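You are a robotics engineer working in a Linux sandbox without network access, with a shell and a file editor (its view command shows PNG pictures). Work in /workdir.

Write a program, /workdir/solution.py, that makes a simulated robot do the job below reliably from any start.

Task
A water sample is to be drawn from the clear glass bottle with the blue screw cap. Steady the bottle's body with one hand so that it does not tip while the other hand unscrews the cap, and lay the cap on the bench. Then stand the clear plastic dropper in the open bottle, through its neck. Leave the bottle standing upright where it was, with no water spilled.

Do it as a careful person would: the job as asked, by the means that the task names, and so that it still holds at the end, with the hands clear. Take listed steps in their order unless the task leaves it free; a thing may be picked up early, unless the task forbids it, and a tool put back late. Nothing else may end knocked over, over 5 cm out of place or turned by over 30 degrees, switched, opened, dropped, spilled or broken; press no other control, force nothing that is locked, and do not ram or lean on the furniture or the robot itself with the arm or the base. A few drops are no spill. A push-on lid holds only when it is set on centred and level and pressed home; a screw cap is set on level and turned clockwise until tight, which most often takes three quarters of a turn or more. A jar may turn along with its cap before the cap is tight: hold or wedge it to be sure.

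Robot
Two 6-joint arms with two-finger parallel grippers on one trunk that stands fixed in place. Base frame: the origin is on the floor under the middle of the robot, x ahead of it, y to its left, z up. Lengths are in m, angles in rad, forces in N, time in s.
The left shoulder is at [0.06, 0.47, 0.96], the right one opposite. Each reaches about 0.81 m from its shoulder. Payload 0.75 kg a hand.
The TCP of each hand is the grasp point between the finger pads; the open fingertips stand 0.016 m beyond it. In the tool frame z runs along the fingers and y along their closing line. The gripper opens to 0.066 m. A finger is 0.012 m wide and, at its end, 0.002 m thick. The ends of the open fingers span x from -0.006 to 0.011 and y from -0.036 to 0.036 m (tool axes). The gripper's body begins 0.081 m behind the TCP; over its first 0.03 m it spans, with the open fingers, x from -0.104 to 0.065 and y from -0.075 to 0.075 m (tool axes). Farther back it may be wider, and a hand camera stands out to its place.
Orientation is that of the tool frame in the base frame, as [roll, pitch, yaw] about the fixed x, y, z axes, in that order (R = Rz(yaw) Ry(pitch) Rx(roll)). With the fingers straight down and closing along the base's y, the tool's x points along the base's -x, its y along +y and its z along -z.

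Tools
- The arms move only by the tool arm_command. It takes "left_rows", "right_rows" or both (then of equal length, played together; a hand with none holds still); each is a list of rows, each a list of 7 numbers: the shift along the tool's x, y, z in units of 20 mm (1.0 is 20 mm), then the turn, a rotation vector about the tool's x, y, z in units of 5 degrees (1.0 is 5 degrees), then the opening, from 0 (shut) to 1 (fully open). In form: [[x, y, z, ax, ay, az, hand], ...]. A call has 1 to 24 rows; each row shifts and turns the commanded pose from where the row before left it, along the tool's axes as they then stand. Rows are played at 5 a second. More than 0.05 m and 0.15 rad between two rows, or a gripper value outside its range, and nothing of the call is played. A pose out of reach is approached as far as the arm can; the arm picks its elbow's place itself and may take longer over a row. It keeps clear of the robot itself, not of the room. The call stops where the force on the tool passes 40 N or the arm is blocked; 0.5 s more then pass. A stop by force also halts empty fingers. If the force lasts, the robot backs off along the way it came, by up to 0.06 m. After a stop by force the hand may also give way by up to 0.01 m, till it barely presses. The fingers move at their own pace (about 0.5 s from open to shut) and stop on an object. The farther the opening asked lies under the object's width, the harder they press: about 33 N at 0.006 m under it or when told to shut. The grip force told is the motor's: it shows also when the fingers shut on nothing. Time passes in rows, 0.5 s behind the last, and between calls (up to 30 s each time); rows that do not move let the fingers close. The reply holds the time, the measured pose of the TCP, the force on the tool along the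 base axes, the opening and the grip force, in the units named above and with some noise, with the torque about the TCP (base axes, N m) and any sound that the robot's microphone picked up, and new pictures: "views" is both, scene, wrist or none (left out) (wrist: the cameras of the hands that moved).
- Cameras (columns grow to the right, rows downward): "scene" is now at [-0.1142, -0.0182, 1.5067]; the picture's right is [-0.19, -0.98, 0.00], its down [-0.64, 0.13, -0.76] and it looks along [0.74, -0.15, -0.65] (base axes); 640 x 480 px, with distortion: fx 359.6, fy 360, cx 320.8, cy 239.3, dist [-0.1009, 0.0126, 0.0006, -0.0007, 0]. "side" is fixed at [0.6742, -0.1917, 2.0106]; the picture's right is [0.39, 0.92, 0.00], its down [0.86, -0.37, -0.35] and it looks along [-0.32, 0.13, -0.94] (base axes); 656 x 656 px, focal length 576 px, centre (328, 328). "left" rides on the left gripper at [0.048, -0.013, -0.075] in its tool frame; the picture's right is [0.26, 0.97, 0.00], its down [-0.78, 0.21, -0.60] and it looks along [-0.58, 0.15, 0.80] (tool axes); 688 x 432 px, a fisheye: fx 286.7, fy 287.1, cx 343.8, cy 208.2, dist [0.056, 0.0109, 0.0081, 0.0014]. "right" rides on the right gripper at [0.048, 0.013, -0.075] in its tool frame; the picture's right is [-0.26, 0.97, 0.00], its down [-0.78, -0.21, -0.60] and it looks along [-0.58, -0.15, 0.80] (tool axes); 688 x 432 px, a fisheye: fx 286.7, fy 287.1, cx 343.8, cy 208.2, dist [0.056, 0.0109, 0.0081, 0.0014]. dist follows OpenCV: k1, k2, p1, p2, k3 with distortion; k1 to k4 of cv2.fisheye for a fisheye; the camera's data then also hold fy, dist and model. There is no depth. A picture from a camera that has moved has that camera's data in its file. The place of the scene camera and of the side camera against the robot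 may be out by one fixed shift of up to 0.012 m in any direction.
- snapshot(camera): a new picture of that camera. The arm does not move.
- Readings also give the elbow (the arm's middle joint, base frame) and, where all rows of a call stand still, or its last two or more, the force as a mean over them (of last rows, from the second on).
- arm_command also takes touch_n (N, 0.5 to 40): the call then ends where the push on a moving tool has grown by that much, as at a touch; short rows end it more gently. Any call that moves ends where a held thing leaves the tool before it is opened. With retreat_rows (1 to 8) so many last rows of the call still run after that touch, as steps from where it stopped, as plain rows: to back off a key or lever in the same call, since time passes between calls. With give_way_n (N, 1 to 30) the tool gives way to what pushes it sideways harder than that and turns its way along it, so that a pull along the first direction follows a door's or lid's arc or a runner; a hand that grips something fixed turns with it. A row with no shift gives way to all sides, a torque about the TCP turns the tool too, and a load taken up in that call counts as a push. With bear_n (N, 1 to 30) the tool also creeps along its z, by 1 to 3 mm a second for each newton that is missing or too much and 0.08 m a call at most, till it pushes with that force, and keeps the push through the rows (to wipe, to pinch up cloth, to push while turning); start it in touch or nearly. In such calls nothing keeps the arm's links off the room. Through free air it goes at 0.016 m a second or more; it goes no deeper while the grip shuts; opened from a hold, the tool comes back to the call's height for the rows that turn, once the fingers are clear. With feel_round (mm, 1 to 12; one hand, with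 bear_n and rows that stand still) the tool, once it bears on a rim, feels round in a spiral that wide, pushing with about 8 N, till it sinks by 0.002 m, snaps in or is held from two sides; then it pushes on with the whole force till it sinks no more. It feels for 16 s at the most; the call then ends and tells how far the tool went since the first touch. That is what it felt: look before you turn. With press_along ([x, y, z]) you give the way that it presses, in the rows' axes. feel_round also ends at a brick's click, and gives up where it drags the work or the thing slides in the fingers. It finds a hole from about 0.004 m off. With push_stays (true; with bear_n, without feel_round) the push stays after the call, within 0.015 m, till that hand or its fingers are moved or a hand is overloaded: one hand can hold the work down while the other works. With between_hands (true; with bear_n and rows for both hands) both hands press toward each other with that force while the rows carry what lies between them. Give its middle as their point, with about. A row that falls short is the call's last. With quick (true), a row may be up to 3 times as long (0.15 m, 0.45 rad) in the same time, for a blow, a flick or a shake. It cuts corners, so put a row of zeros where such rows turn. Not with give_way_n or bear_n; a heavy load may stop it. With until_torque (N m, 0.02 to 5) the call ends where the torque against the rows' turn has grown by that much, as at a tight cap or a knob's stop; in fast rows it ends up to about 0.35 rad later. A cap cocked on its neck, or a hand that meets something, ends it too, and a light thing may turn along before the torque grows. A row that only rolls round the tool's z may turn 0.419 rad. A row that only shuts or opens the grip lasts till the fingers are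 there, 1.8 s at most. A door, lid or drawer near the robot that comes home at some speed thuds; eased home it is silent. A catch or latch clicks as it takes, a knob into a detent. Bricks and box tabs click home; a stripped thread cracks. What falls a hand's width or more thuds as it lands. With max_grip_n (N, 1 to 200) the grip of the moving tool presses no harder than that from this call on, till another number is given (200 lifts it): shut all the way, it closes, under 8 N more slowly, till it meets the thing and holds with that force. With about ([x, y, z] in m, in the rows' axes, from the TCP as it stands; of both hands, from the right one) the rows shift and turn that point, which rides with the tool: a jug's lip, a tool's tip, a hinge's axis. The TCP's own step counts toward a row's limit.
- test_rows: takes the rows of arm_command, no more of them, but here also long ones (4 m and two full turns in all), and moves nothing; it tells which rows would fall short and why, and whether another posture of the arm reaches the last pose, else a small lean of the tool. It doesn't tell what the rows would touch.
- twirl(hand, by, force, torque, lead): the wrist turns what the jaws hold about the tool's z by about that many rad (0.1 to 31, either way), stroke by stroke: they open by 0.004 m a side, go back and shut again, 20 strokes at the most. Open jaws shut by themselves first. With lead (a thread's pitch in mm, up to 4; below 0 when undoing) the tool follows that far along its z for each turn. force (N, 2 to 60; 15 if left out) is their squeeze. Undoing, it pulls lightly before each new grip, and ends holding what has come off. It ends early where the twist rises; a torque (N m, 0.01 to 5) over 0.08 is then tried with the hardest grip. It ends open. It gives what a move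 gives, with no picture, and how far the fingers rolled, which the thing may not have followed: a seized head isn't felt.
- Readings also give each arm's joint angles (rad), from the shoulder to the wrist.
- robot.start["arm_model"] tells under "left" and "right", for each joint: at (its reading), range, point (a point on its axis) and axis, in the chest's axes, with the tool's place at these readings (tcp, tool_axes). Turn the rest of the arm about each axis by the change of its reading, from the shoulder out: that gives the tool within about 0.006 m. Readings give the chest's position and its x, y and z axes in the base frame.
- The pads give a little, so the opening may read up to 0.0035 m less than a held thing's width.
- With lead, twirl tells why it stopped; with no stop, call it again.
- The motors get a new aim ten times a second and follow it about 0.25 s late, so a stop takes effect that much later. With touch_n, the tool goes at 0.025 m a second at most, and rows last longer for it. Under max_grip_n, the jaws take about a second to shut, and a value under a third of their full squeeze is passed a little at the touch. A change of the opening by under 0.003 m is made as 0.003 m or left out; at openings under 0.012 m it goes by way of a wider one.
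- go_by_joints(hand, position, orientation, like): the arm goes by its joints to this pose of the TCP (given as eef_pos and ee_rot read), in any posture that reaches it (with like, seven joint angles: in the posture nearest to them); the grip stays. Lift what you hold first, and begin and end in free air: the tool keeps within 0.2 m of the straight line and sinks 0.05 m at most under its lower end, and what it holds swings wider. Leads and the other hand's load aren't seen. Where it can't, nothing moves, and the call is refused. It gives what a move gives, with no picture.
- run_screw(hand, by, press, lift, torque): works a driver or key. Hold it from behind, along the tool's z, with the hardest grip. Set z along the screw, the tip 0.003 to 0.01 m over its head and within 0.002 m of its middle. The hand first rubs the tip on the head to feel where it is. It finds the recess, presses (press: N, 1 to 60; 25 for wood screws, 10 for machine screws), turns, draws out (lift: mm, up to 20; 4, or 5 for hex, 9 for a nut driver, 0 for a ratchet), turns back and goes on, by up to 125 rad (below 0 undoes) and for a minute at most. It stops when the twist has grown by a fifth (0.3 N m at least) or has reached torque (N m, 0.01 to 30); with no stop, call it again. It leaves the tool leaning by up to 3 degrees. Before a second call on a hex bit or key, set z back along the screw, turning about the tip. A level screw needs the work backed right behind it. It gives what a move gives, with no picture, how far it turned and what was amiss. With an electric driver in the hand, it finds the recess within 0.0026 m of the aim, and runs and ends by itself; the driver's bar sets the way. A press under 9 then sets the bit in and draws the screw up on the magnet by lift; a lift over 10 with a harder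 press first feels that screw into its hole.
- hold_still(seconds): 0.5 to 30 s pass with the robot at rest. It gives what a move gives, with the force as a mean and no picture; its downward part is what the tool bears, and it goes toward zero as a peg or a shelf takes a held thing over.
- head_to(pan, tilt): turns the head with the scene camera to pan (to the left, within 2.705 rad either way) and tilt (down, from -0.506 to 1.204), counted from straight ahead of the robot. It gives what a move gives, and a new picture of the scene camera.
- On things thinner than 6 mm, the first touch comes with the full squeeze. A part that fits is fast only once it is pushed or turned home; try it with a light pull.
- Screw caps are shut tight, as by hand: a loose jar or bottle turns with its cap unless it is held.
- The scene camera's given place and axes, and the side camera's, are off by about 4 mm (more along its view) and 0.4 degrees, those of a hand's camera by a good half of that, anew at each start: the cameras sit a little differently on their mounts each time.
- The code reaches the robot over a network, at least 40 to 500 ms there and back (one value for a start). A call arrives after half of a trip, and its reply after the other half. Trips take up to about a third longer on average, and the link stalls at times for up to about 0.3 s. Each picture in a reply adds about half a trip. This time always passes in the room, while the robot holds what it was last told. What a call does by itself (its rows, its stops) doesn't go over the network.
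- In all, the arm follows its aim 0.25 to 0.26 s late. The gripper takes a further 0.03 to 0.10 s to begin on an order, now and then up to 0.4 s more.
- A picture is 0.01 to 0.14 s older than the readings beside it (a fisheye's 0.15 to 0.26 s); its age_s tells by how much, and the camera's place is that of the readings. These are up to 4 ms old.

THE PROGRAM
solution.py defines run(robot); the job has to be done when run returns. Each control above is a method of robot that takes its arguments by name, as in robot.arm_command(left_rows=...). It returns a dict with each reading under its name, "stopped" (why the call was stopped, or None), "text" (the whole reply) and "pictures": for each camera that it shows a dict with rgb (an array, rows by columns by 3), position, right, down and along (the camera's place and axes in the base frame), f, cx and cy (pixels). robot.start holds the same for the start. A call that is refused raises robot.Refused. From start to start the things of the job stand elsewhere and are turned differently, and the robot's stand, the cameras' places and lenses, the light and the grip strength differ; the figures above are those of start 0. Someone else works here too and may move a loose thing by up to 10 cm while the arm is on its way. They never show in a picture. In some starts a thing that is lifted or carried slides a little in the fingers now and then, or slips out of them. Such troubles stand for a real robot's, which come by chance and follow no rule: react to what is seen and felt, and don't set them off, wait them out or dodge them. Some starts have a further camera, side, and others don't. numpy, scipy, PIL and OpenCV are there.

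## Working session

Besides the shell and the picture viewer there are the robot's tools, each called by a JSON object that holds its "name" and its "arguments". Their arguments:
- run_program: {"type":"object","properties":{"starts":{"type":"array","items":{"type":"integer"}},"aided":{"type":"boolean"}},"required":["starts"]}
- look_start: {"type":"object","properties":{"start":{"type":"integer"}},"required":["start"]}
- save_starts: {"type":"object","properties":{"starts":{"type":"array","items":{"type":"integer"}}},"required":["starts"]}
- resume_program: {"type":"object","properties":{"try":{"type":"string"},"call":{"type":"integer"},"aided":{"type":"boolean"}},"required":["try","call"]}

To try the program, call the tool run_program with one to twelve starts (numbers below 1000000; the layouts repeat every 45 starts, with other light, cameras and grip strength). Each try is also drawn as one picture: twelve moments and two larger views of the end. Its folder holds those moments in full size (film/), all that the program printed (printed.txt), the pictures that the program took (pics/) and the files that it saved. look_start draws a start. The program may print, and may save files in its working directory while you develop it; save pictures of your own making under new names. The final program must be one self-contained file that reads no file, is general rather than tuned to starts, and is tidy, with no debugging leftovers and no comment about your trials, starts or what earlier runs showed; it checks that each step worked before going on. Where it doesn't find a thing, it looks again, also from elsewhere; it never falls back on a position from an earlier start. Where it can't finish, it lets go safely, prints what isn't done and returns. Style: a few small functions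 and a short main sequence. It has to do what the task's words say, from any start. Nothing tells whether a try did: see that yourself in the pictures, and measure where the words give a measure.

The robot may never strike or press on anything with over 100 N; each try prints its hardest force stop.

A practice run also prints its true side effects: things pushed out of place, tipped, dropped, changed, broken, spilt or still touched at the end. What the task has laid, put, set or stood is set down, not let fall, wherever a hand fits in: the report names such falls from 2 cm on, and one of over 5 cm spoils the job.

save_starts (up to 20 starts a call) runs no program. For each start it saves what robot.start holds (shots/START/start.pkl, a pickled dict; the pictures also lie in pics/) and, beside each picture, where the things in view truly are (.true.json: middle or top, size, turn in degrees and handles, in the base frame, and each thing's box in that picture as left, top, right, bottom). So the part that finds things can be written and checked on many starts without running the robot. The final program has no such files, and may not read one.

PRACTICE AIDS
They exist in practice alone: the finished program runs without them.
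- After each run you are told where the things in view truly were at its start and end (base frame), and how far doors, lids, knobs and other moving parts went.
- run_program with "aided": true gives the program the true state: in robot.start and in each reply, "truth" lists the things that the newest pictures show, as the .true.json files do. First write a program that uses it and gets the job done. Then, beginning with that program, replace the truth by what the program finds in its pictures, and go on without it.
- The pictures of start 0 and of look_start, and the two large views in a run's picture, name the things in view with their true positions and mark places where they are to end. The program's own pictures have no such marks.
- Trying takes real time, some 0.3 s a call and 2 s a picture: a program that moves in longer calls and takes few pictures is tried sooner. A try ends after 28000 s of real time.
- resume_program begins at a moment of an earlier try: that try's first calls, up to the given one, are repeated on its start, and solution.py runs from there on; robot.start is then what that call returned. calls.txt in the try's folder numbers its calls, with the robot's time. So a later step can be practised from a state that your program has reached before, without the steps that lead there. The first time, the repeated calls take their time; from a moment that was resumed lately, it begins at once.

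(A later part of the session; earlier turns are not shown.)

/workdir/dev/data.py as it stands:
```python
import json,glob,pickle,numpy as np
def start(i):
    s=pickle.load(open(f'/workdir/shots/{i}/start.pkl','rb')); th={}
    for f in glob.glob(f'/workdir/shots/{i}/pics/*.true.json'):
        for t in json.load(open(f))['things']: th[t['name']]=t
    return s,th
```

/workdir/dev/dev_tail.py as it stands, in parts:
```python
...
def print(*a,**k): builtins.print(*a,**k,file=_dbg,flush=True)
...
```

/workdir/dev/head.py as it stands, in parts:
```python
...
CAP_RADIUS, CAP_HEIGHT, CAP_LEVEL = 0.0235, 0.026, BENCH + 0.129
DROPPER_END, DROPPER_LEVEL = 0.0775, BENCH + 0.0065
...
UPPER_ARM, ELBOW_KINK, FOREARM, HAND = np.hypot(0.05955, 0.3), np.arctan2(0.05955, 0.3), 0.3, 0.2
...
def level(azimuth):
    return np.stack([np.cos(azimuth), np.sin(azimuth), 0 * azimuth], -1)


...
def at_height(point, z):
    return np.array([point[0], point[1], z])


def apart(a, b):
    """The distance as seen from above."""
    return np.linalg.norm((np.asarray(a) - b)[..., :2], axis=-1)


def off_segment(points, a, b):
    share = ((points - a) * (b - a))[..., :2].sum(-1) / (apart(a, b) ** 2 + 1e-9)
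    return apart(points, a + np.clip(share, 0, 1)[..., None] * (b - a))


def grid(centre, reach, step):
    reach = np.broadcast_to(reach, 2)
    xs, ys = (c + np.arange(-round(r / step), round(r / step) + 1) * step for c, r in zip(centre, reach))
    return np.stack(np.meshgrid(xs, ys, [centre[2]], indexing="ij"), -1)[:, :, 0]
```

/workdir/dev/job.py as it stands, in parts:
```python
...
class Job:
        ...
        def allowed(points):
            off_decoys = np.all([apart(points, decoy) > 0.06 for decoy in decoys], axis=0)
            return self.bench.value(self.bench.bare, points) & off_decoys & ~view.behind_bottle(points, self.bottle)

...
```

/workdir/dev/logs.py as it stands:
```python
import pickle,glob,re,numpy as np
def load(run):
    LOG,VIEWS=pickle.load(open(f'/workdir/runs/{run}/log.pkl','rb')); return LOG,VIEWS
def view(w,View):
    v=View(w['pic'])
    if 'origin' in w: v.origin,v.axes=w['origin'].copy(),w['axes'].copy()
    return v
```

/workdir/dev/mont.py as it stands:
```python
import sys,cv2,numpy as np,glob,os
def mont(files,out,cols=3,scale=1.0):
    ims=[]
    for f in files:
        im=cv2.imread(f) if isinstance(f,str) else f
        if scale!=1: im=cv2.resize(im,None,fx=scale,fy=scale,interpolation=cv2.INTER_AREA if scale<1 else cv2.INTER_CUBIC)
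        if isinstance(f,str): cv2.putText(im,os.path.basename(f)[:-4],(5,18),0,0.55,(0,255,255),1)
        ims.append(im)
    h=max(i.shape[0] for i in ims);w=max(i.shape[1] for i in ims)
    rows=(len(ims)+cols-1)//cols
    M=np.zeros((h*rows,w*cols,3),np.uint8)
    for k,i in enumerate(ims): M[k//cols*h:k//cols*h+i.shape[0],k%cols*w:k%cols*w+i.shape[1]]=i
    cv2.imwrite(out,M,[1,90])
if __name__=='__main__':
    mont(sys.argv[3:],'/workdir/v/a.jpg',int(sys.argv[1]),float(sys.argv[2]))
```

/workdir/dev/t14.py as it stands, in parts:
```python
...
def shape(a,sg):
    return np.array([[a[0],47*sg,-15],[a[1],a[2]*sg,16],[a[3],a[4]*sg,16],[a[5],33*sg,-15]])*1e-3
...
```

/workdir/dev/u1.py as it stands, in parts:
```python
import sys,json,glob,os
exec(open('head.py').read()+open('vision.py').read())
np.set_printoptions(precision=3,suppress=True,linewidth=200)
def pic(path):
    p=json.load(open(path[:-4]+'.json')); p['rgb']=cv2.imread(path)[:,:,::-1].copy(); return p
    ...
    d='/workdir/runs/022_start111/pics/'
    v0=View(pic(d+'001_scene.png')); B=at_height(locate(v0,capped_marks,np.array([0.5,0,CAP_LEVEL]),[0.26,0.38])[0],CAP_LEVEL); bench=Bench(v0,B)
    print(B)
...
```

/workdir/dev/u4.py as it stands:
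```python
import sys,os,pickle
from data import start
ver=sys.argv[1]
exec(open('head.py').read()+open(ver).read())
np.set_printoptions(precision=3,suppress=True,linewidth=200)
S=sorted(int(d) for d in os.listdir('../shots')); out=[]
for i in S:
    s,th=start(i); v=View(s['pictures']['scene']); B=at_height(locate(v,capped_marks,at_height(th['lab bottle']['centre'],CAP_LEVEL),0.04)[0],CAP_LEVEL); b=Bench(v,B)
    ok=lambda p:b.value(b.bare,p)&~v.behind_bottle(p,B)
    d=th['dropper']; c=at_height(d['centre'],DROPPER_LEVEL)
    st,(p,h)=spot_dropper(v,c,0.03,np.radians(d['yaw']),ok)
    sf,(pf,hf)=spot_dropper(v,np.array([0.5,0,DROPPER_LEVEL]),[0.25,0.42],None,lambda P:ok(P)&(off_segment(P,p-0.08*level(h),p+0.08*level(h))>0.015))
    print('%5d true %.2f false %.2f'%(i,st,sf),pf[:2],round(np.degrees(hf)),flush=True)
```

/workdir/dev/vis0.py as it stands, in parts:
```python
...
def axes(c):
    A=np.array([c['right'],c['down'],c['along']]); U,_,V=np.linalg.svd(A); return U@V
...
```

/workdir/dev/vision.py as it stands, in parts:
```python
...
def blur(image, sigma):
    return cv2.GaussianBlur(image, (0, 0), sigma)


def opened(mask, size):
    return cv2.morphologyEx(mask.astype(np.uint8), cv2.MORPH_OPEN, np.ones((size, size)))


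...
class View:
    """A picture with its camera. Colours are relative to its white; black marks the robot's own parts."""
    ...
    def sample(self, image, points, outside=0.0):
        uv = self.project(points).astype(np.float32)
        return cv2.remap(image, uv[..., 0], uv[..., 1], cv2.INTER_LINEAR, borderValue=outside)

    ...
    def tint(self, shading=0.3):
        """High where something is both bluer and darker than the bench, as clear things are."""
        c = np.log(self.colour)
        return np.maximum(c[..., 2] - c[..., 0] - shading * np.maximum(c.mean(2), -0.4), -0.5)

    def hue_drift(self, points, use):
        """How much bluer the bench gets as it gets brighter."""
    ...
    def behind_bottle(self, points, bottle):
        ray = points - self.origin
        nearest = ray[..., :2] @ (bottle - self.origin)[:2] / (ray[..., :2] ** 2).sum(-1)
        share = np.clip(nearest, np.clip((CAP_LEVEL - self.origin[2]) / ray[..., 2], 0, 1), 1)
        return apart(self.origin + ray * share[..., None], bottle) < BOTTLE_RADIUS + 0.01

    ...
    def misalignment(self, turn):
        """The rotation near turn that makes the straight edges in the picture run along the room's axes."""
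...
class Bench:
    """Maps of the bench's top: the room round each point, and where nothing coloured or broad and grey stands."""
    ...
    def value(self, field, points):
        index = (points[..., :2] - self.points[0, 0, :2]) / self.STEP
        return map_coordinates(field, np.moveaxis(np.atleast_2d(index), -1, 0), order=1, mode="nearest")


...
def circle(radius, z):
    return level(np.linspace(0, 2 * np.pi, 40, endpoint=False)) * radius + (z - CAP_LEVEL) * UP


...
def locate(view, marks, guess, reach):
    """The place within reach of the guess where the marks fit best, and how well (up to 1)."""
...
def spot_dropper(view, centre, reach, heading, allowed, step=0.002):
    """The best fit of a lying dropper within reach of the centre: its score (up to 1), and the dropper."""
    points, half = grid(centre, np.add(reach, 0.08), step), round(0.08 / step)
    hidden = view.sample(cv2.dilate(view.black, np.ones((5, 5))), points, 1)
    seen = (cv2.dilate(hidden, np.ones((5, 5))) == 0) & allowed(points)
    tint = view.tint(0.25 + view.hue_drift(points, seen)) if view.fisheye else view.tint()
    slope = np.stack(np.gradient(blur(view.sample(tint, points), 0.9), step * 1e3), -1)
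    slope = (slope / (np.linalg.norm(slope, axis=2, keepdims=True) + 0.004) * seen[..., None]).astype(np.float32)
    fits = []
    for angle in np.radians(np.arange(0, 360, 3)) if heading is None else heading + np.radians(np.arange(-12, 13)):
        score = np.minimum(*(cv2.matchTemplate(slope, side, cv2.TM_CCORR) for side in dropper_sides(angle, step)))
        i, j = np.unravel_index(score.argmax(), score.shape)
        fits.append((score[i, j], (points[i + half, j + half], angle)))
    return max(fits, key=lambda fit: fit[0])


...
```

View /workdir/v/b.jpg

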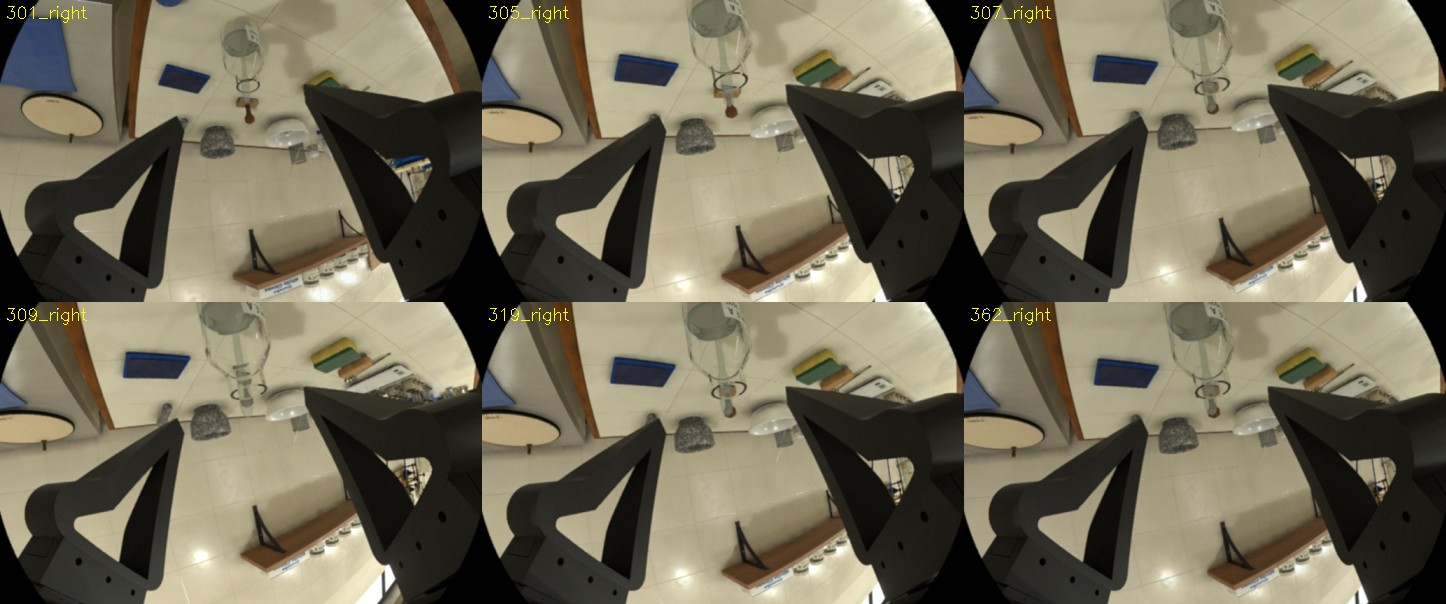

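View /workdir/v/a.jpg

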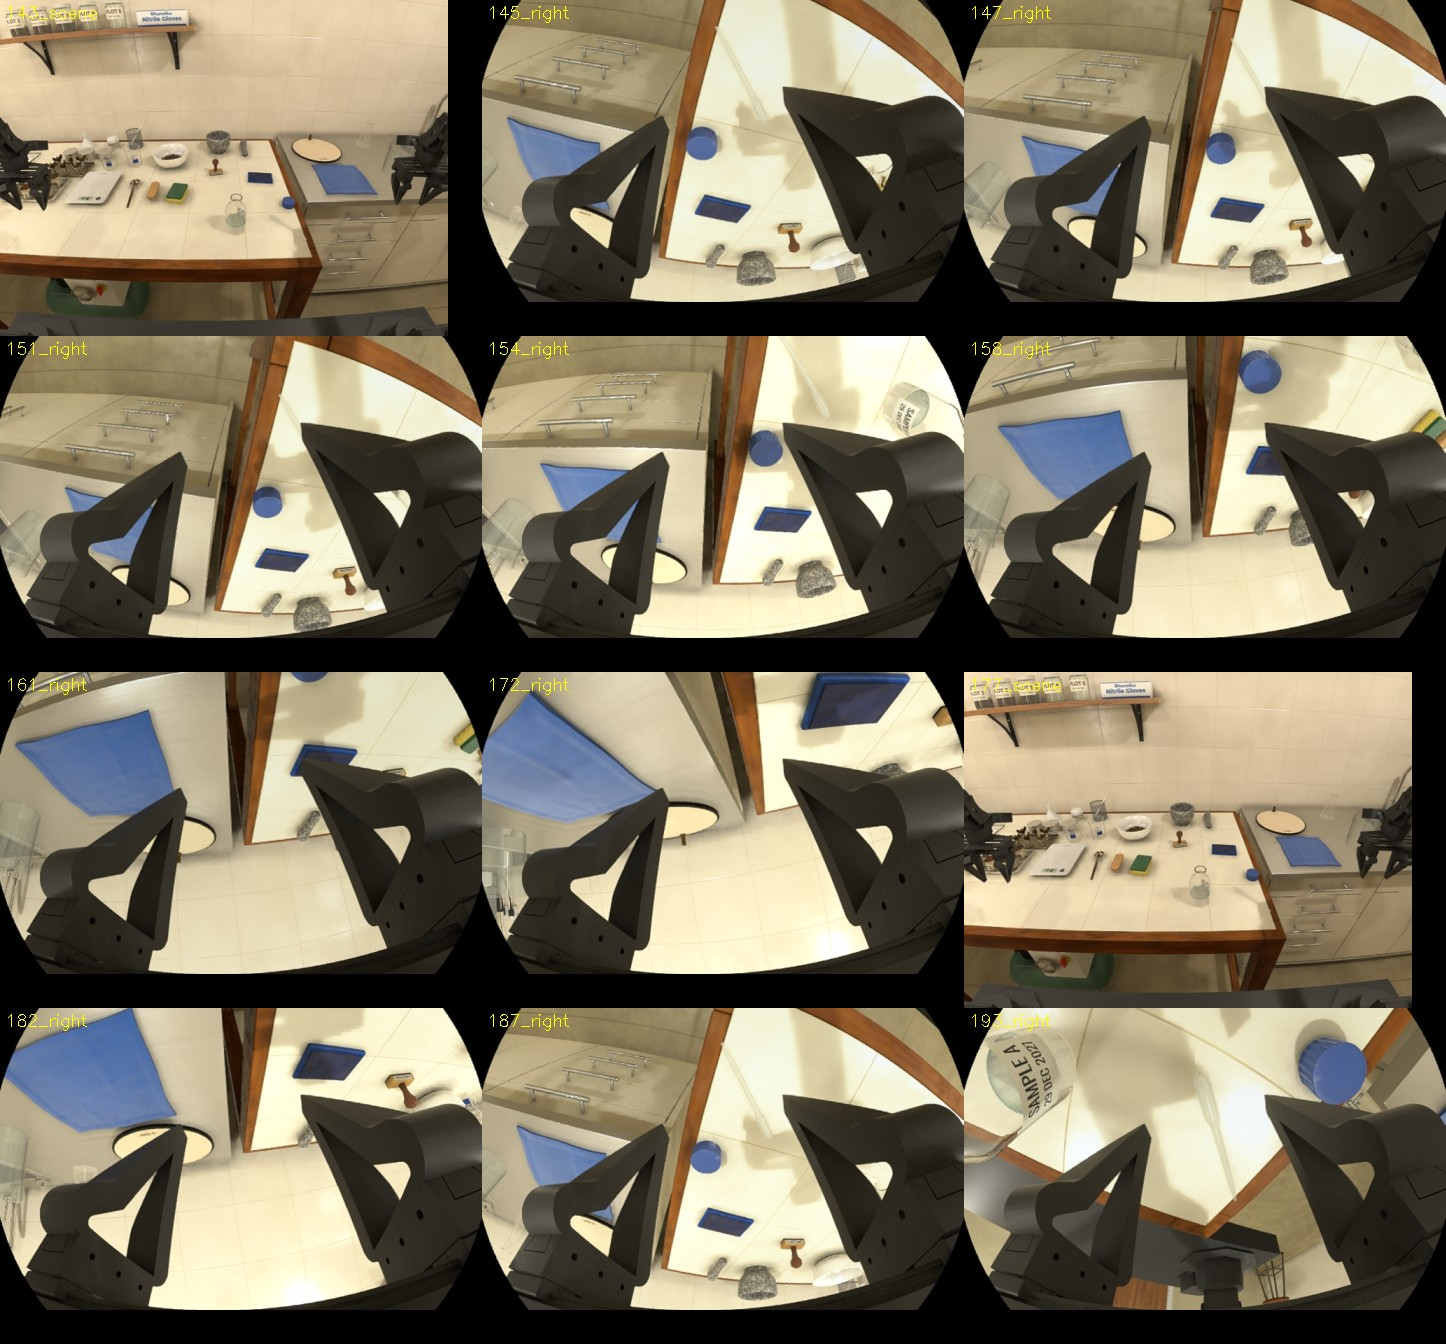

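```bash
cd /workdir/dev; cat > rebuild.py <<'EOF'
from u1 import *
import pickle
def hand_view(d,name,twist=np.eye(3)):
    """approximate true camera pose from a clean run's picture"""
    side=name.split('_')[1][:-4]; v=View(pic(d+name)); v0=View(pic(d+'000_%s.png'%side))
    import re
    st=int(re.search(r'start(\d+)',d).group(1))
    R0=Rotation.from_euler('xyz',[np.pi,-0.007,np.pi]).as_matrix(); p0=np.array([0.3,0.47 if side=='left' else -0.47,1.158])
    R=v.axes.T@v0.axes@R0; p=v.origin-R@(R0.T@(v0.origin-p0))
    tw=v.misalignment(twist); Rt=tw@R; pt=p+HAND*(Rt-R)[:,2]
    v.origin=pt+tw@(v.origin-p); v.axes=v.axes@tw.T; v.pose=(pt,Rt); v.twist=tw
    return v
EOF
cat > u9.py <<'EOF'
from rebuild import *
from mont import mont
d='/workdir/runs/026_start1000/pics/'
v0=View(pic(d+'001_scene.png')); B=at_height(locate(v0,capped_marks,np.array([0.5,0,CAP_LEVEL]),[0.26,0.38])[0],CAP_LEVEL); bench=Bench(v0,B)
ims=[]
for n,c in (('145_right.png',(0.447,-0.224)),('147_right.png',(0.447,-0.224)),('154_right.png',(0.5,-0.27)),('187_right.png',(0.447,-0.224))):
    v=hand_view(d,n); ok=lambda p:bench.value(bench.bare,p)&~v.behind_bottle(p,B); c=at_height(c,DROPPER_LEVEL)
    s,(p,h)=spot_dropper(v,c,0.12,None,ok); s2,(p2,h2)=spot_dropper(v,at_height([0.447,-0.224],DROPPER_LEVEL),0.03,np.radians(-136),ok)
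    print(n,s,p,np.degrees(h),'|',s2,p2)
    P=grid(c,0.2,0.002); top=(v.sample(v.colour,P)*200).clip(0,255).astype(np.uint8)[:,:,::-1].copy(); m=ok(P)
    t=(v.sample(v.tint(0.25+v.hue_drift(P,m)),P)*800+128).clip(0,255).astype(np.uint8); t=np.repeat(t[...,None],3,2)
    top[~m]//=2
    for e in (-0.085,0.085):
        k=np.round(((p+e*level(h))[:2]-P[0,0,:2])/0.002).astype(int); cv2.circle(t,(int(k[1]),int(k[0])),2,(0,0,255),1)
    ims.append(cv2.resize(np.vstack([top[::-1,::-1],t[::-1,::-1]]),None,fx=1.8,fy=1.8))
mont(ims,'/workdir/v/a.jpg',4)
EOF
python u9.py
```

```text
145_right.png 0.27685446 [ 0.423 -0.302  0.916] 354.0 | 0.22084773 [ 0.443 -0.218  0.916]
147_right.png 0.6369698 [ 0.437 -0.294  0.916] 180.0 | 0.1491064 [ 0.461 -0.222  0.916]
154_right.png 0.9274615 [ 0.61  -0.298  0.916] 0.0 | 0.6178563 [ 0.447 -0.216  0.916]
187_right.png 0.3624125 [ 0.449 -0.21   0.916] 225.0 | 0.376091 [ 0.449 -0.21   0.916]
```

View /workdir/v/a.jpg

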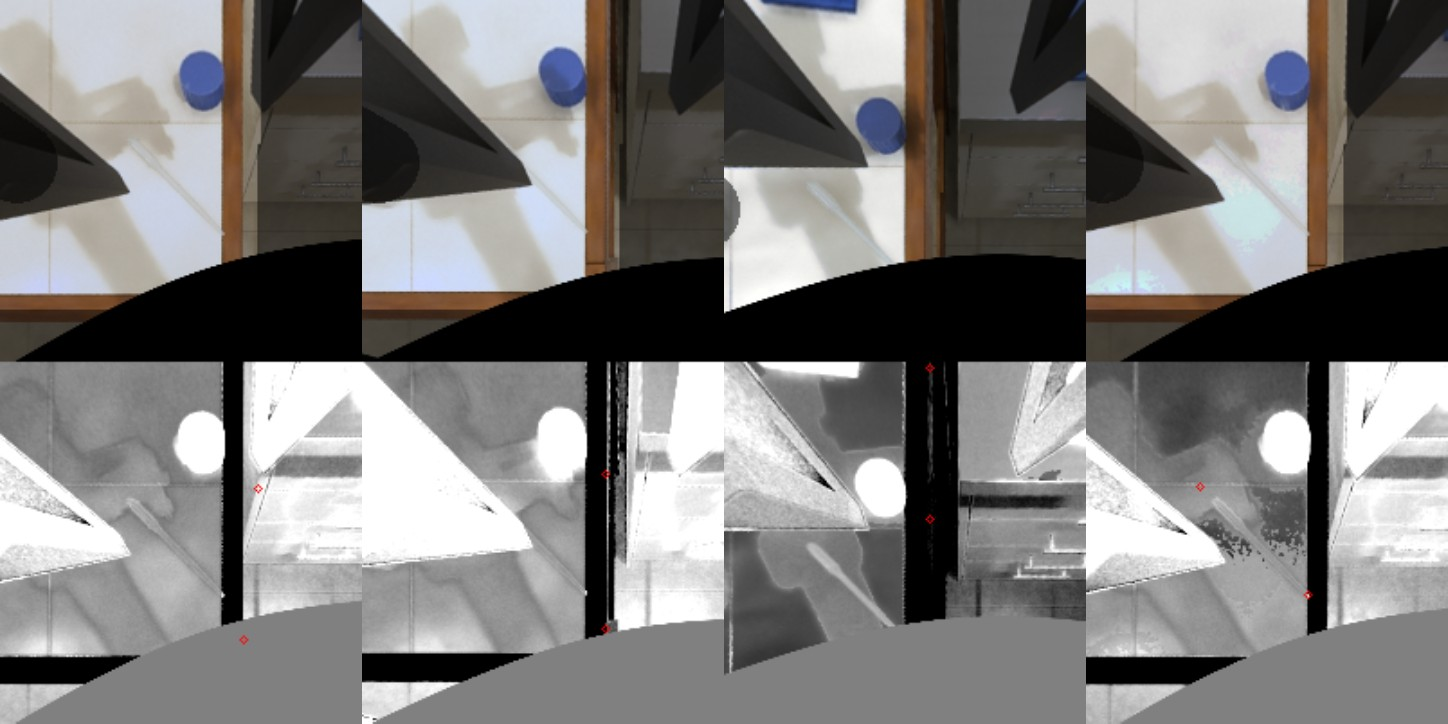

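```bash
cd /workdir/dev; cp vision.py vision_v10.py; python - <<'EOF'
s=open('vision.py').read()
old=s[s.index("    hidden = view.sample(cv2.dilate(view.black"):s.index("    fits = []\n    for angle")]
new='''    hidden = view.sample(cv2.dilate(view.black, np.ones((5, 5))), points, 1)
    wooden = opened(view.sample(view.tint(), points) < -0.3, 2)
    seen = (cv2.dilate(hidden | wooden, np.ones((5, 5))) == 0) & allowed(points)
    tint = view.tint(0.25 + view.hue_drift(points, seen)) if view.fisheye else view.tint()
    slope = np.stack(np.gradient(blur(view.sample(tint, points), 0.9), step * 1e3), -1)
    slope = (slope / (np.linalg.norm(slope, axis=2, keepdims=True) + 0.004) * seen[..., None]).astype(np.float32)
'''
s=s.replace(old,new); open('vision.py','w').write(s)
EOF
python u9.py
cat > u10.py <<'EOF'
import sys,glob,re,time,pickle
from logs import *
exec(open('head.py').read()+open(sys.argv[1]).read())
np.set_printoptions(precision=2,suppress=True,linewidth=200,sign=' ')
for path in sorted(glob.glob('/workdir/runs/01[6-9]_*')+glob.glob('/workdir/runs/02[015]_*')):
    run=path.split('/')[-1]; LOG,V=load(run); txt=open(path+'/dbg.txt').read()
    ns=sorted(set(int(m) for m in re.findall(r'\[(\d+)\]   dropper ',txt)))
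    b0=[w for w in V if w['cam']=='scene'][0]; sv=View(b0['pic']); B=at_height(locate(sv,capped_marks,at_height(b0['known']['lab bottle']['centre'],CAP_LEVEL),0.04)[0],CAP_LEVEL); bench=Bench(sv,B)
    cnt=0
    for w in V:
        if w['n'] not in ns or 'origin' not in w: continue
        d=w['known']['dropper']; c=at_height(d['centre'],DROPPER_LEVEL); h=np.radians(d['yaw'])
        if apart(w['pose'][0],c)>0.13 or cnt>=3: continue
        cnt+=1; v=view(w,View); bot=at_height(w['known']['lab bottle']['centre'],CAP_LEVEL); survey=w['pose'][0][2]>1.05
        ok=lambda p:bench.value(bench.bare,p)&~v.behind_bottle(p,bot)
        s,(p,a)=spot_dropper(v,c,0.03,h,ok)
        nul,(pn,an)=spot_dropper(v,c,0.12,None,lambda P:ok(P)&(off_segment(P,p-0.08*level(a),p+0.08*level(a))>0.015)) if survey else (0,(c,0))
        print(run.ljust(14),w['n'],'S' if survey else 'n','%.2f %.2f'%(s,nul),'%.0f %.0f'%tuple((p-c)@np.array([level(h),level(h+np.pi/2)]).T*1e3),'%.2f %.2f %.0f'%(*pn[:2],np.degrees(an)),flush=True)
EOF
(python u10.py vision_v10.py > u10a.txt & python u10.py vision.py > u10b.txt; wait); wc -l u10a.txt; paste u10a.txt u10b.txt | sort -k5 -n -r | head -12; echo; paste u10a.txt u10b.txt | sort -k15 -n -r | head -8; echo;  paste u10a.txt u10b.txt | sort -k14 -n | head -14
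```

```text
145_right.png 0.27465555 [ 0.425 -0.302  0.916] 354.0 | 0.24326661 [ 0.443 -0.218  0.916]
147_right.png 0.15431038 [ 0.477 -0.206  0.916] 48.00000000000001 | 0.12947395 [ 0.465 -0.22   0.916]
154_right.png 0.6203687 [ 0.446 -0.216  0.916] 225.0 | 0.61936533 [ 0.447 -0.216  0.916]
187_right.png 0.3894001 [ 0.443 -0.216  0.916] 225.0 | 0.39783198 [ 0.443 -0.216  0.916]
197 u10a.txt
020_start55    115 S 0.18 0.94 -19 7 0.54 -0.30 0	020_start55    115 S 0.18 0.17 -23 5 0.52 -0.23 159
020_start55    118 S 0.37 0.90 -17 -6 0.51 -0.30 0	020_start55    118 S 0.37 0.17 -17 -6 0.52 -0.21 159
018_start44    222 S 0.76 0.46 -4 0 0.53 0.28 258	018_start44    222 S 0.75 0.30 -4 0 0.52 0.28 261
017_start40    180 S 0.72 0.41 2 2 0.53 0.14 171	017_start40    180 S 0.72 0.38 2 2 0.53 0.14 168
018_start44    187 S 0.76 0.40 -4 0 0.53 0.27 261	018_start44    187 S 0.76 0.25 -7 -0 0.51 0.19 78
016_start26    159 S 0.75 0.39 6 0 0.52 0.12 258	016_start26    159 S 0.75 0.26 6 0 0.50 0.06 78
018_start26    193 S 0.75 0.37 6 2 0.52 0.12 258	018_start26    193 S 0.75 0.23 6 2 0.51 0.12 75
025_start111   154 S 0.56 0.34 -2 -2 0.52 0.01 78	025_start111   154 S 0.56 0.31 -2 -2 0.52 0.01 78
017_start40    145 S 0.76 0.34 6 -8 0.52 0.15 81	017_start40    145 S 0.76 0.22 6 -8 0.51 0.15 78
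025_start4753  165 S 0.68 0.33 -3 10 0.52 -0.04 261	025_start4753  165 S 0.68 0.28 -3 10 0.51 -0.04 78
020_start55    113 S 0.19 0.31 -2 7 0.43 -0.30 354	020_start55    113 S 0.18 0.31 -20 -3 0.38 -0.30 0
019_start55    143 S 0.42 0.31 -2 -12 0.41 -0.30 357	019_start55    143 S 0.41 0.30 -2 -12 0.38 -0.30 180

017_start40    180 S 0.72 0.41 2 2 0.53 0.14 171	017_start40    180 S 0.72 0.38 2 2 0.53 0.14 168
025_start111   154 S 0.56 0.34 -2 -2 0.52 0.01 78	025_start111   154 S 0.56 0.31 -2 -2 0.52 0.01 78
020_start55    113 S 0.19 0.31 -2 7 0.43 -0.30 354	020_start55    113 S 0.18 0.31 -20 -3 0.38 -0.30 0
019_start55    143 S 0.42 0.31 -2 -12 0.41 -0.30 357	019_start55    143 S 0.41 0.30 -2 -12 0.38 -0.30 180
018_start44    222 S 0.76 0.46 -4 0 0.53 0.28 258	018_start44    222 S 0.75 0.30 -4 0 0.52 0.28 261
017_start38    162 S 0.75 0.29 2 6 0.40 0.01 177	017_start38    162 S 0.75 0.30 2 6 0.40 0.01 177
025_start4753  165 S 0.68 0.33 -3 10 0.52 -0.04 261	025_start4753  165 S 0.68 0.28 -3 10 0.51 -0.04 78
018_start26    225 S 0.73 0.29 9 11 0.50 0.10 81	018_start26    225 S 0.73 0.28 9 11 0.50 0.08 261

021_start108   154 S 0.87 0.15 5 -5 0.35 -0.05 69	021_start108   154 S 0.04 0.10 2 2 0.35 0.02 228
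021_start63    148 S 0.71 0.16 -24 11 0.33 -0.06 84	021_start63    148 S 0.04 0.12 -15 17 0.42 0.04 144
021_start63    152 n 0.44 0.00 -11 14 0.32 0.03 0	021_start63    152 n 0.04 0.00 -34 -16 0.32 0.03 0
020_start63    198 n 0.44 0.00 -12 12 0.32 0.03 0	020_start63    198 n 0.05 0.00 22 -35 0.32 0.03 0
020_start63    195 S 0.64 0.14 -28 12 0.32 0.12 84	020_start63    195 S 0.06 0.10 -33 -24 0.43 0.02 168
021_start108   157 n 0.89 0.00 3 6 0.32 0.03 0	021_start108   157 n 0.07 0.00 16 -34 0.32 0.03 0
020_start63    232 S 0.73 0.12 -26 11 0.32 0.02 96	020_start63    232 S 0.09 0.11 -29 8 0.43 -0.02 141
017_start31    165 S 0.55 0.19 -30 1 0.34 0.17 96	017_start31    165 S 0.13 0.17 5 -8 0.34 0.17 96
020_start55    113 S 0.19 0.31 -2 7 0.43 -0.30 354	020_start55    113 S 0.18 0.31 -20 -3 0.38 -0.30 0
020_start55    115 S 0.18 0.94 -19 7 0.54 -0.30 0	020_start55    115 S 0.18 0.17 -23 5 0.52 -0.23 159
017_start34    148 n 0.25 0.00 -4 2 0.42 -0.17 0	017_start34    148 n 0.25 0.00 -4 2 0.42 -0.17 0
021_start75    206 n 0.28 0.00 -1 -4 0.33 -0.06 0	021_start75    206 n 0.28 0.00 -1 -4 0.33 -0.06 0
020_start64    151 n 0.32 0.00 0 0 0.35 -0.01 0	020_start64    151 n 0.30 0.00 0 0 0.35 -0.01 0
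021_start77    190 n 0.36 0.00 -6 -2 0.41 -0.03 0	021_start77    190 n 0.36 0.00 -6 -2 0.41 -0.03 0
```

```bash
cd /workdir/dev; cp vision_v10.py vision.py; python - <<'EOF'
s=open('vision.py').read()
old=s[s.index("    tint = view.tint(0.25 + view.hue_drift"):s.index("    slope = np.stack(np.gradient(blur(view.sample(tint")]
new=old+'''    tint = np.minimum(tint, 5 * np.maximum(view.colour.mean(2) - 0.33, 0) - 0.5)  # nothing dark is the dropper
'''
s=s.replace(old,new); open('vision.py','w').write(s)
EOF
python u9.py
(python u4.py vision.py > u4b.txt & python u10.py vision.py > u10b.txt; wait);  paste u10a.txt u10b.txt | sort -k5 -n -r | head -6; echo; paste u10a.txt u10b.txt | sort -k15 -n -r | head -8; echo;  paste u10a.txt u10b.txt | sort -k14 -n | head -10; echo; paste u10a.txt u10b.txt | awk '{print $14-$4, $0}' | sort -g | head -6;  paste u4a.txt u4b.txt | expand -t 55 | sort -k3 -n | head -5;  sort -k5 -n -r u4b.txt| head -8; sort -k3 -n  u4b.txt| head -5
```

```text
145_right.png 0.30842736 [ 0.427 -0.302  0.916] 354.0 | 0.22123696 [ 0.443 -0.218  0.916]
147_right.png 0.67231274 [ 0.435 -0.294  0.916] 180.0 | 0.1491064 [ 0.461 -0.222  0.916]
154_right.png 0.82813275 [ 0.588 -0.298  0.916] 0.0 | 0.6178563 [ 0.447 -0.216  0.916]
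187_right.png 0.3624125 [ 0.449 -0.21   0.916] 225.0 | 0.376091 [ 0.449 -0.21   0.916]
020_start55    115 S 0.18 0.94 -19 7 0.54 -0.30 0	020_start55    115 S 0.18 0.92 -26 5 0.44 -0.30 180
020_start55    118 S 0.37 0.90 -17 -6 0.51 -0.30 0	020_start55    118 S 0.37 0.82 -17 -6 0.50 -0.30 3
018_start44    222 S 0.76 0.46 -4 0 0.53 0.28 258	018_start44    222 S 0.76 0.46 -4 0 0.53 0.28 258
017_start40    180 S 0.72 0.41 2 2 0.53 0.14 171	017_start40    180 S 0.72 0.41 2 2 0.53 0.14 171
018_start44    187 S 0.76 0.40 -4 0 0.53 0.27 261	018_start44    187 S 0.76 0.40 -4 0 0.53 0.27 78
016_start26    159 S 0.75 0.39 6 0 0.52 0.12 258	016_start26    159 S 0.75 0.37 6 0 0.51 0.12 78

020_start55    115 S 0.18 0.94 -19 7 0.54 -0.30 0	020_start55    115 S 0.18 0.92 -26 5 0.44 -0.30 180
020_start55    118 S 0.37 0.90 -17 -6 0.51 -0.30 0	020_start55    118 S 0.37 0.82 -17 -6 0.50 -0.30 3
018_start44    222 S 0.76 0.46 -4 0 0.53 0.28 258	018_start44    222 S 0.76 0.46 -4 0 0.53 0.28 258
017_start40    180 S 0.72 0.41 2 2 0.53 0.14 171	017_start40    180 S 0.72 0.41 2 2 0.53 0.14 171
018_start44    187 S 0.76 0.40 -4 0 0.53 0.27 261	018_start44    187 S 0.76 0.40 -4 0 0.53 0.27 78
016_start26    159 S 0.75 0.39 6 0 0.52 0.12 258	016_start26    159 S 0.75 0.37 6 0 0.51 0.12 78
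018_start26    193 S 0.75 0.37 6 2 0.52 0.12 258	018_start26    193 S 0.75 0.36 6 2 0.51 0.12 78
025_start111   154 S 0.56 0.34 -2 -2 0.52 0.01 78	025_start111   154 S 0.56 0.34 -2 -2 0.52 0.01 78

020_start55    115 S 0.18 0.94 -19 7 0.54 -0.30 0	020_start55    115 S 0.18 0.92 -26 5 0.44 -0.30 180
020_start55    113 S 0.19 0.31 -2 7 0.43 -0.30 354	020_start55    113 S 0.19 0.31 -2 7 0.43 -0.30 354
017_start34    148 n 0.25 0.00 -4 2 0.42 -0.17 0	017_start34    148 n 0.25 0.00 -4 2 0.42 -0.17 0
021_start75    206 n 0.28 0.00 -1 -4 0.33 -0.06 0	021_start75    206 n 0.28 0.00 -1 -4 0.33 -0.06 0
020_start64    151 n 0.32 0.00 0 0 0.35 -0.01 0	020_start64    151 n 0.32 0.00 0 0 0.35 -0.01 0
021_start77    190 n 0.36 0.00 -6 -2 0.41 -0.03 0	021_start77    190 n 0.36 0.00 -6 -2 0.41 -0.03 0
019_start55    150 n 0.37 0.00 -9 -11 0.50 -0.22 0	019_start55    150 n 0.37 0.00 -9 -11 0.50 -0.22 0
020_start55    118 S 0.37 0.90 -17 -6 0.51 -0.30 0	020_start55    118 S 0.37 0.82 -17 -6 0.50 -0.30 3
021_start75    204 n 0.38 0.00 -7 2 0.33 -0.06 0	021_start75    204 n 0.38 0.00 -7 2 0.33 -0.06 0
017_start32    153 n 0.41 0.00 -6 -2 0.41 -0.03 0	017_start32    153 n 0.41 0.00 -6 -2 0.41 -0.03 0

-0.01 017_start31    165 S 0.55 0.19 -30 1 0.34 0.17 96	017_start31    165 S 0.54 0.19 -30 1 0.34 0.17 96
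0 016_start11    156 S 0.68 0.12 8 9 0.39 -0.04 351	016_start11    156 S 0.68 0.12 8 9 0.39 -0.04 351
0 016_start11    160 n 0.69 0.00 8 9 0.36 0.05 0	016_start11    160 n 0.69 0.00 8 9 0.36 0.05 0
0 016_start2     137 n 0.75 0.00 -5 13 0.50 -0.01 0	016_start2     137 n 0.75 0.00 -5 13 0.50 -0.01 0
0 016_start2     157 n 0.67 0.00 -9 8 0.57 -0.05 0	016_start2     157 n 0.67 0.00 -9 8 0.57 -0.05 0
0 016_start2     187 S 0.74 0.16 1 9 0.44 0.00 348	016_start2     187 S 0.74 0.19 1 9 0.63 -0.17 96
 4753 true 0.43 false 0.23 [ 0.574 -0.256] 174          4753 true 0.43 false 0.23 [ 0.574 -0.256] 174
   44 true 0.45 false 0.21 [0.742 0.282] 195              44 true 0.45 false 0.20 [0.748 0.284] 195
   45 true 0.46 false 0.27 [ 0.38  -0.264] 180            45 true 0.46 false 0.27 [ 0.38  -0.264] 180
    2 true 0.47 false 0.22 [ 0.71  -0.026] 279             2 true 0.47 false 0.22 [ 0.71  -0.026] 279
   47 true 0.48 false 0.22 [ 0.484 -0.276] 162            47 true 0.48 false 0.22 [ 0.484 -0.276] 162
   37 true 0.55 false 0.40 [0.286 0.1  ] 90
   39 true 0.62 false 0.35 [ 0.442 -0.018] 180
    7 true 0.51 false 0.32 [0.51 0.4 ] 273
    6 true 0.54 false 0.30 [0.732 0.05 ] 102
  215 true 0.55 false 0.29 [0.71  0.058] 273
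  205 true 0.57 false 0.29 [0.716 0.154] 279
    5 true 0.53 false 0.29 [0.72 0.04] 285
  209 true 0.49 false 0.27 [0.714 0.   ] 285
 4753 true 0.43 false 0.23 [ 0.574 -0.256] 174
   44 true 0.45 false 0.20 [0.748 0.284] 195
   45 true 0.46 false 0.27 [ 0.38  -0.264] 180
    2 true 0.47 false 0.22 [ 0.71  -0.026] 279
   47 true 0.48 false 0.22 [ 0.484 -0.276] 162
```

```bash
cd /workdir/dev; cp vision_v10.py vision.py; cat > u11.py <<'EOF'
from rebuild import *
from logs import *
from mont import mont
d='/workdir/runs/026_start1000/pics/'; ims=[]
def show(v,p,h):
    s=np.arange(-0.09,0.09,0.0005); t=np.arange(-0.04,0.04,0.0005)
    P=p+s[:,None,None]*level(h)+t[None,:,None]*level(h+np.pi/2)
    c=v.sample(v.colour,P); ti=v.sample(v.tint(),P)
    ims.append(np.hstack([(c*200).clip(0,255).astype(np.uint8)[:,:,::-1],np.repeat(((ti+0.5)*300).clip(0,255).astype(np.uint8)[...,None],3,2)]))
    print('mean',c[60:140].mean((0,2))[40:120:4].round(2)); print('tint',ti[60:140].mean(0)[40:120:4].round(2))
for n,p,h in (('147_right.png',(0.437,-0.294),np.pi),('154_right.png',(0.61,-0.298),0.)):
    show(hand_view(d,n),at_height(p,DROPPER_LEVEL),h)
for run,n in (('021_start108',154),('021_start63',148),('020_start55',115)):
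    LOG,V=load(run); w=[w for w in V if w['n']==n][0]; v=view(w,View); dd=w['known']['dropper']
    s,(p,h)=spot_dropper(v,at_height(dd['centre'],DROPPER_LEVEL),0.12,None,lambda P:np.ones(P.shape[:2],bool)&(P[...,1]>-0.31)); show(v,p,h)
mont(ims,'/workdir/v/a.jpg',5,0.9)
EOF
python u11.py
```

```text
mean [0.41 0.43 0.42 0.43 0.44 0.44 0.44 0.43 0.42 0.4  0.38 0.52 0.38 0.24 0.24 0.29 0.28 0.27 0.26 0.26]
tint [-0.5  -0.5  -0.5  -0.5  -0.5  -0.5  -0.5  -0.5  -0.5  -0.5  -0.45 -0.12 -0.35 -0.5  -0.5  -0.29 -0.21 -0.21 -0.22 -0.22]
mean [0.1  0.13 0.17 0.16 0.16 0.17 0.16 0.22 0.29 0.34 0.36 0.38 0.34 0.3  0.33 0.32 0.29 0.26 0.24 0.24]
tint [-0.49 -0.48 -0.5  -0.5  -0.5  -0.5  -0.48 -0.36 -0.22 -0.16 -0.16 -0.17 -0.36 -0.5  -0.5  -0.5  -0.5  -0.5  -0.5  -0.5 ]
mean [0.98 0.99 1.01 1.03 1.05 1.06 1.05 0.99 0.97 0.97 0.96 0.98 0.81 0.61 0.44 0.39 0.4  0.41 0.41 0.42]
tint [ 0.01  0.01  0.01  0.01  0.01  0.01  0.01  0.03  0.06  0.07  0.09  0.09  0.08 -0.1  -0.37 -0.5  -0.5  -0.5  -0.5  -0.5 ]
mean [1.05 1.04 1.03 1.03 1.02 1.   0.96 0.9  0.84 0.84 0.87 0.85 0.7  0.55 0.41 0.37 0.38 0.38 0.39 0.39]
tint [-0.    0.   -0.    0.    0.    0.    0.01  0.02  0.05  0.08  0.1   0.11  0.08 -0.1  -0.41 -0.5  -0.5  -0.5  -0.5  -0.5 ]
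mean [0.24 0.24 0.24 0.25 0.23 0.2  0.21 0.19 0.19 0.38 0.47 0.48 0.36 0.4  0.42 0.42 0.43 0.44 0.43 0.42]
tint [-0.22 -0.22 -0.25 -0.24 -0.45 -0.5  -0.5  -0.5  -0.5  -0.26 -0.15 -0.2  -0.49 -0.5  -0.5  -0.5  -0.5  -0.5  -0.5  -0.5 ]
```

View /workdir/v/a.jpg

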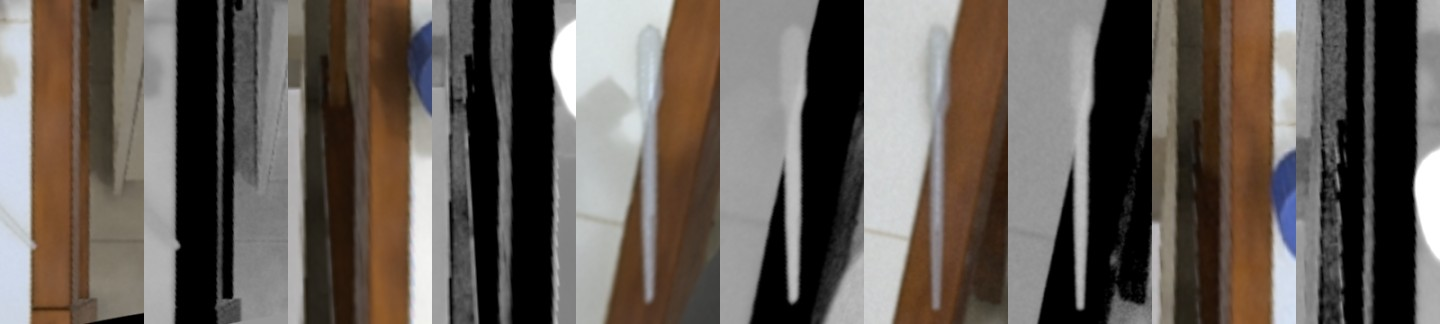

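```bash
cd /workdir/dev; cp vision_v10.py vision.py; python - <<'EOF'
s=open('vision.py').read()
old=s[s.index("    tint = view.tint(0.25 + view.hue_drift"):s.index("    slope = np.stack(np.gradient(blur(view.sample(tint")]
new='''    tint = view.tint()
    if view.fisheye:  # from close by the dropper is pale even over wood, unlike the sheen on the bench's edges
        tint = np.minimum(view.tint(0.25 + view.hue_drift(points, seen)), 3 * view.colour.mean(2) - 1.6).clip(-0.1)
'''
s=s.replace(old,new); open('vision.py','w').write(s)
EOF
python u9.py
python u10.py vision.py > u10b.txt;  paste u10a.txt u10b.txt | sort -k5 -n -r | head -6; echo; paste u10a.txt u10b.txt | sort -k15 -n -r | head -8; echo;  paste u10a.txt u10b.txt | sort -k14 -n | head -10; echo; paste u10a.txt u10b.txt | awk '{print $14-$4, $0}' | sort -g | head -12; paste u10a.txt u10b.txt | awk '{d=($16-$6)^2+($17-$7)^2; print d, $0}' | sort -g -r | head -6
```

```text
145_right.png 0.3074455 [ 0.441 -0.304  0.916] 354.0 | 0.24019447 [ 0.443 -0.218  0.916]
147_right.png 0.304895 [ 0.487 -0.244  0.916] 18.0 | 0.14652312 [ 0.465 -0.218  0.916]
154_right.png 0.6189469 [ 0.446 -0.216  0.916] 225.0 | 0.6178563 [ 0.447 -0.216  0.916]
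187_right.png 0.36684415 [ 0.443 -0.216  0.916] 225.0 | 0.39116836 [ 0.443 -0.216  0.916]
020_start55    115 S 0.18 0.94 -19 7 0.54 -0.30 0	020_start55    115 S 0.18 0.31 -21 7 0.50 -0.24 21
020_start55    118 S 0.37 0.90 -17 -6 0.51 -0.30 0	020_start55    118 S 0.37 0.24 -17 -6 0.52 -0.20 297
018_start44    222 S 0.76 0.46 -4 0 0.53 0.28 258	018_start44    222 S 0.76 0.41 -4 0 0.53 0.28 261
017_start40    180 S 0.72 0.41 2 2 0.53 0.14 171	017_start40    180 S 0.72 0.40 2 2 0.53 0.14 171
018_start44    187 S 0.76 0.40 -4 0 0.53 0.27 261	018_start44    187 S 0.76 0.39 -4 0 0.53 0.27 78
016_start26    159 S 0.75 0.39 6 0 0.52 0.12 258	016_start26    159 S 0.75 0.36 6 0 0.51 0.12 78

018_start44    222 S 0.76 0.46 -4 0 0.53 0.28 258	018_start44    222 S 0.76 0.41 -4 0 0.53 0.28 261
017_start40    180 S 0.72 0.41 2 2 0.53 0.14 171	017_start40    180 S 0.72 0.40 2 2 0.53 0.14 171
018_start44    187 S 0.76 0.40 -4 0 0.53 0.27 261	018_start44    187 S 0.76 0.39 -4 0 0.53 0.27 78
016_start26    159 S 0.75 0.39 6 0 0.52 0.12 258	016_start26    159 S 0.75 0.36 6 0 0.51 0.12 78
025_start111   154 S 0.56 0.34 -2 -2 0.52 0.01 78	025_start111   154 S 0.56 0.34 -2 -2 0.52 0.01 78
025_start128   171 S 0.76 0.20 2 8 0.40 0.03 306	025_start128   171 S 0.76 0.33 2 8 0.40 0.00 87
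019_start55    143 S 0.42 0.31 -2 -12 0.41 -0.30 357	019_start55    143 S 0.42 0.32 -2 -12 0.41 -0.30 357
018_start26    193 S 0.75 0.37 6 2 0.52 0.12 258	018_start26    193 S 0.75 0.32 6 2 0.51 0.12 78

020_start55    115 S 0.18 0.94 -19 7 0.54 -0.30 0	020_start55    115 S 0.18 0.31 -21 7 0.50 -0.24 21
020_start55    113 S 0.19 0.31 -2 7 0.43 -0.30 354	020_start55    113 S 0.19 0.31 -10 -2 0.39 -0.30 0
017_start34    148 n 0.25 0.00 -4 2 0.42 -0.17 0	017_start34    148 n 0.25 0.00 -4 2 0.42 -0.17 0
021_start75    206 n 0.28 0.00 -1 -4 0.33 -0.06 0	021_start75    206 n 0.28 0.00 -1 -4 0.33 -0.06 0
020_start64    151 n 0.32 0.00 0 0 0.35 -0.01 0	020_start64    151 n 0.32 0.00 0 0 0.35 -0.01 0
021_start77    190 n 0.36 0.00 -6 -2 0.41 -0.03 0	021_start77    190 n 0.36 0.00 -6 -2 0.41 -0.03 0
019_start55    150 n 0.37 0.00 -9 -11 0.50 -0.22 0	019_start55    150 n 0.37 0.00 -9 -11 0.50 -0.22 0
020_start55    118 S 0.37 0.90 -17 -6 0.51 -0.30 0	020_start55    118 S 0.37 0.24 -17 -6 0.52 -0.20 297
021_start75    204 n 0.38 0.00 -7 2 0.33 -0.06 0	021_start75    204 n 0.38 0.00 -7 2 0.33 -0.06 0
017_start32    153 n 0.41 0.00 -6 -2 0.41 -0.03 0	017_start32    153 n 0.41 0.00 -6 -2 0.41 -0.03 0

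-0.07 021_start63    148 S 0.71 0.16 -24 11 0.33 -0.06 84	021_start63    148 S 0.64 0.17 -26 11 0.31 0.15 90
-0.06 025_start124   142 n 0.76 0.00 1 3 0.36 -0.11 0	025_start124   142 n 0.70 0.00 1 3 0.36 -0.11 0
-0.05 020_start63    232 S 0.73 0.12 -26 11 0.32 0.02 96	020_start63    232 S 0.68 0.22 -24 11 0.31 0.11 270
-0.04 020_start63    195 S 0.64 0.14 -28 12 0.32 0.12 84	020_start63    195 S 0.60 0.27 -28 12 0.31 0.14 90
-0.03 017_start31    165 S 0.55 0.19 -30 1 0.34 0.17 96	017_start31    165 S 0.52 0.19 -30 1 0.34 0.17 96
-0.03 021_start108   157 n 0.89 0.00 3 6 0.32 0.03 0	021_start108   157 n 0.86 0.00 3 6 0.32 0.03 0
-0.02 019_start60    142 S 0.75 0.14 -5 7 0.27 0.06 75	019_start60    142 S 0.73 0.09 -3 7 0.39 0.16 312
-0.02 021_start108   154 S 0.87 0.15 5 -5 0.35 -0.05 69	021_start108   154 S 0.85 0.12 5 -5 0.35 -0.05 69
-0.01 016_start11    156 S 0.68 0.12 8 9 0.39 -0.04 351	016_start11    156 S 0.67 0.11 8 9 0.44 0.16 222
-0.01 018_start11    149 S 0.71 0.14 7 7 0.37 0.16 255	018_start11    149 S 0.70 0.14 7 7 0.37 0.16 255
-0.01 018_start11    152 n 0.70 0.00 6 8 0.36 0.05 0	018_start11    152 n 0.69 0.00 6 8 0.36 0.05 0
-0.01 018_start46    178 n 0.44 0.00 -6 0 0.41 -0.20 0	018_start46    178 n 0.43 0.00 -6 0 0.41 -0.20 0
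145 020_start55    113 S 0.19 0.31 -2 7 0.43 -0.30 354	020_start55    113 S 0.19 0.31 -10 -2 0.39 -0.30 0
20 019_start60    145 n 0.76 0.00 -3 6 0.33 0.05 0	019_start60    145 n 0.75 0.00 1 4 0.33 0.05 0
17 019_start59    112 S 0.79 0.11 0 0 0.27 0.07 246	019_start59    112 S 0.79 0.22 4 1 0.27 -0.06 90
17 016_start24    124 n 0.71 0.00 11 13 0.30 -0.04 0	016_start24    124 n 0.72 0.00 15 14 0.30 -0.04 0
9 018_start48    106 S 0.77 0.17 7 2 0.43 -0.15 144	018_start48    106 S 0.76 0.29 4 2 0.44 -0.19 36
4 021_start63    148 S 0.71 0.16 -24 11 0.33 -0.06 84	021_start63    148 S 0.64 0.17 -26 11 0.31 0.15 90
```

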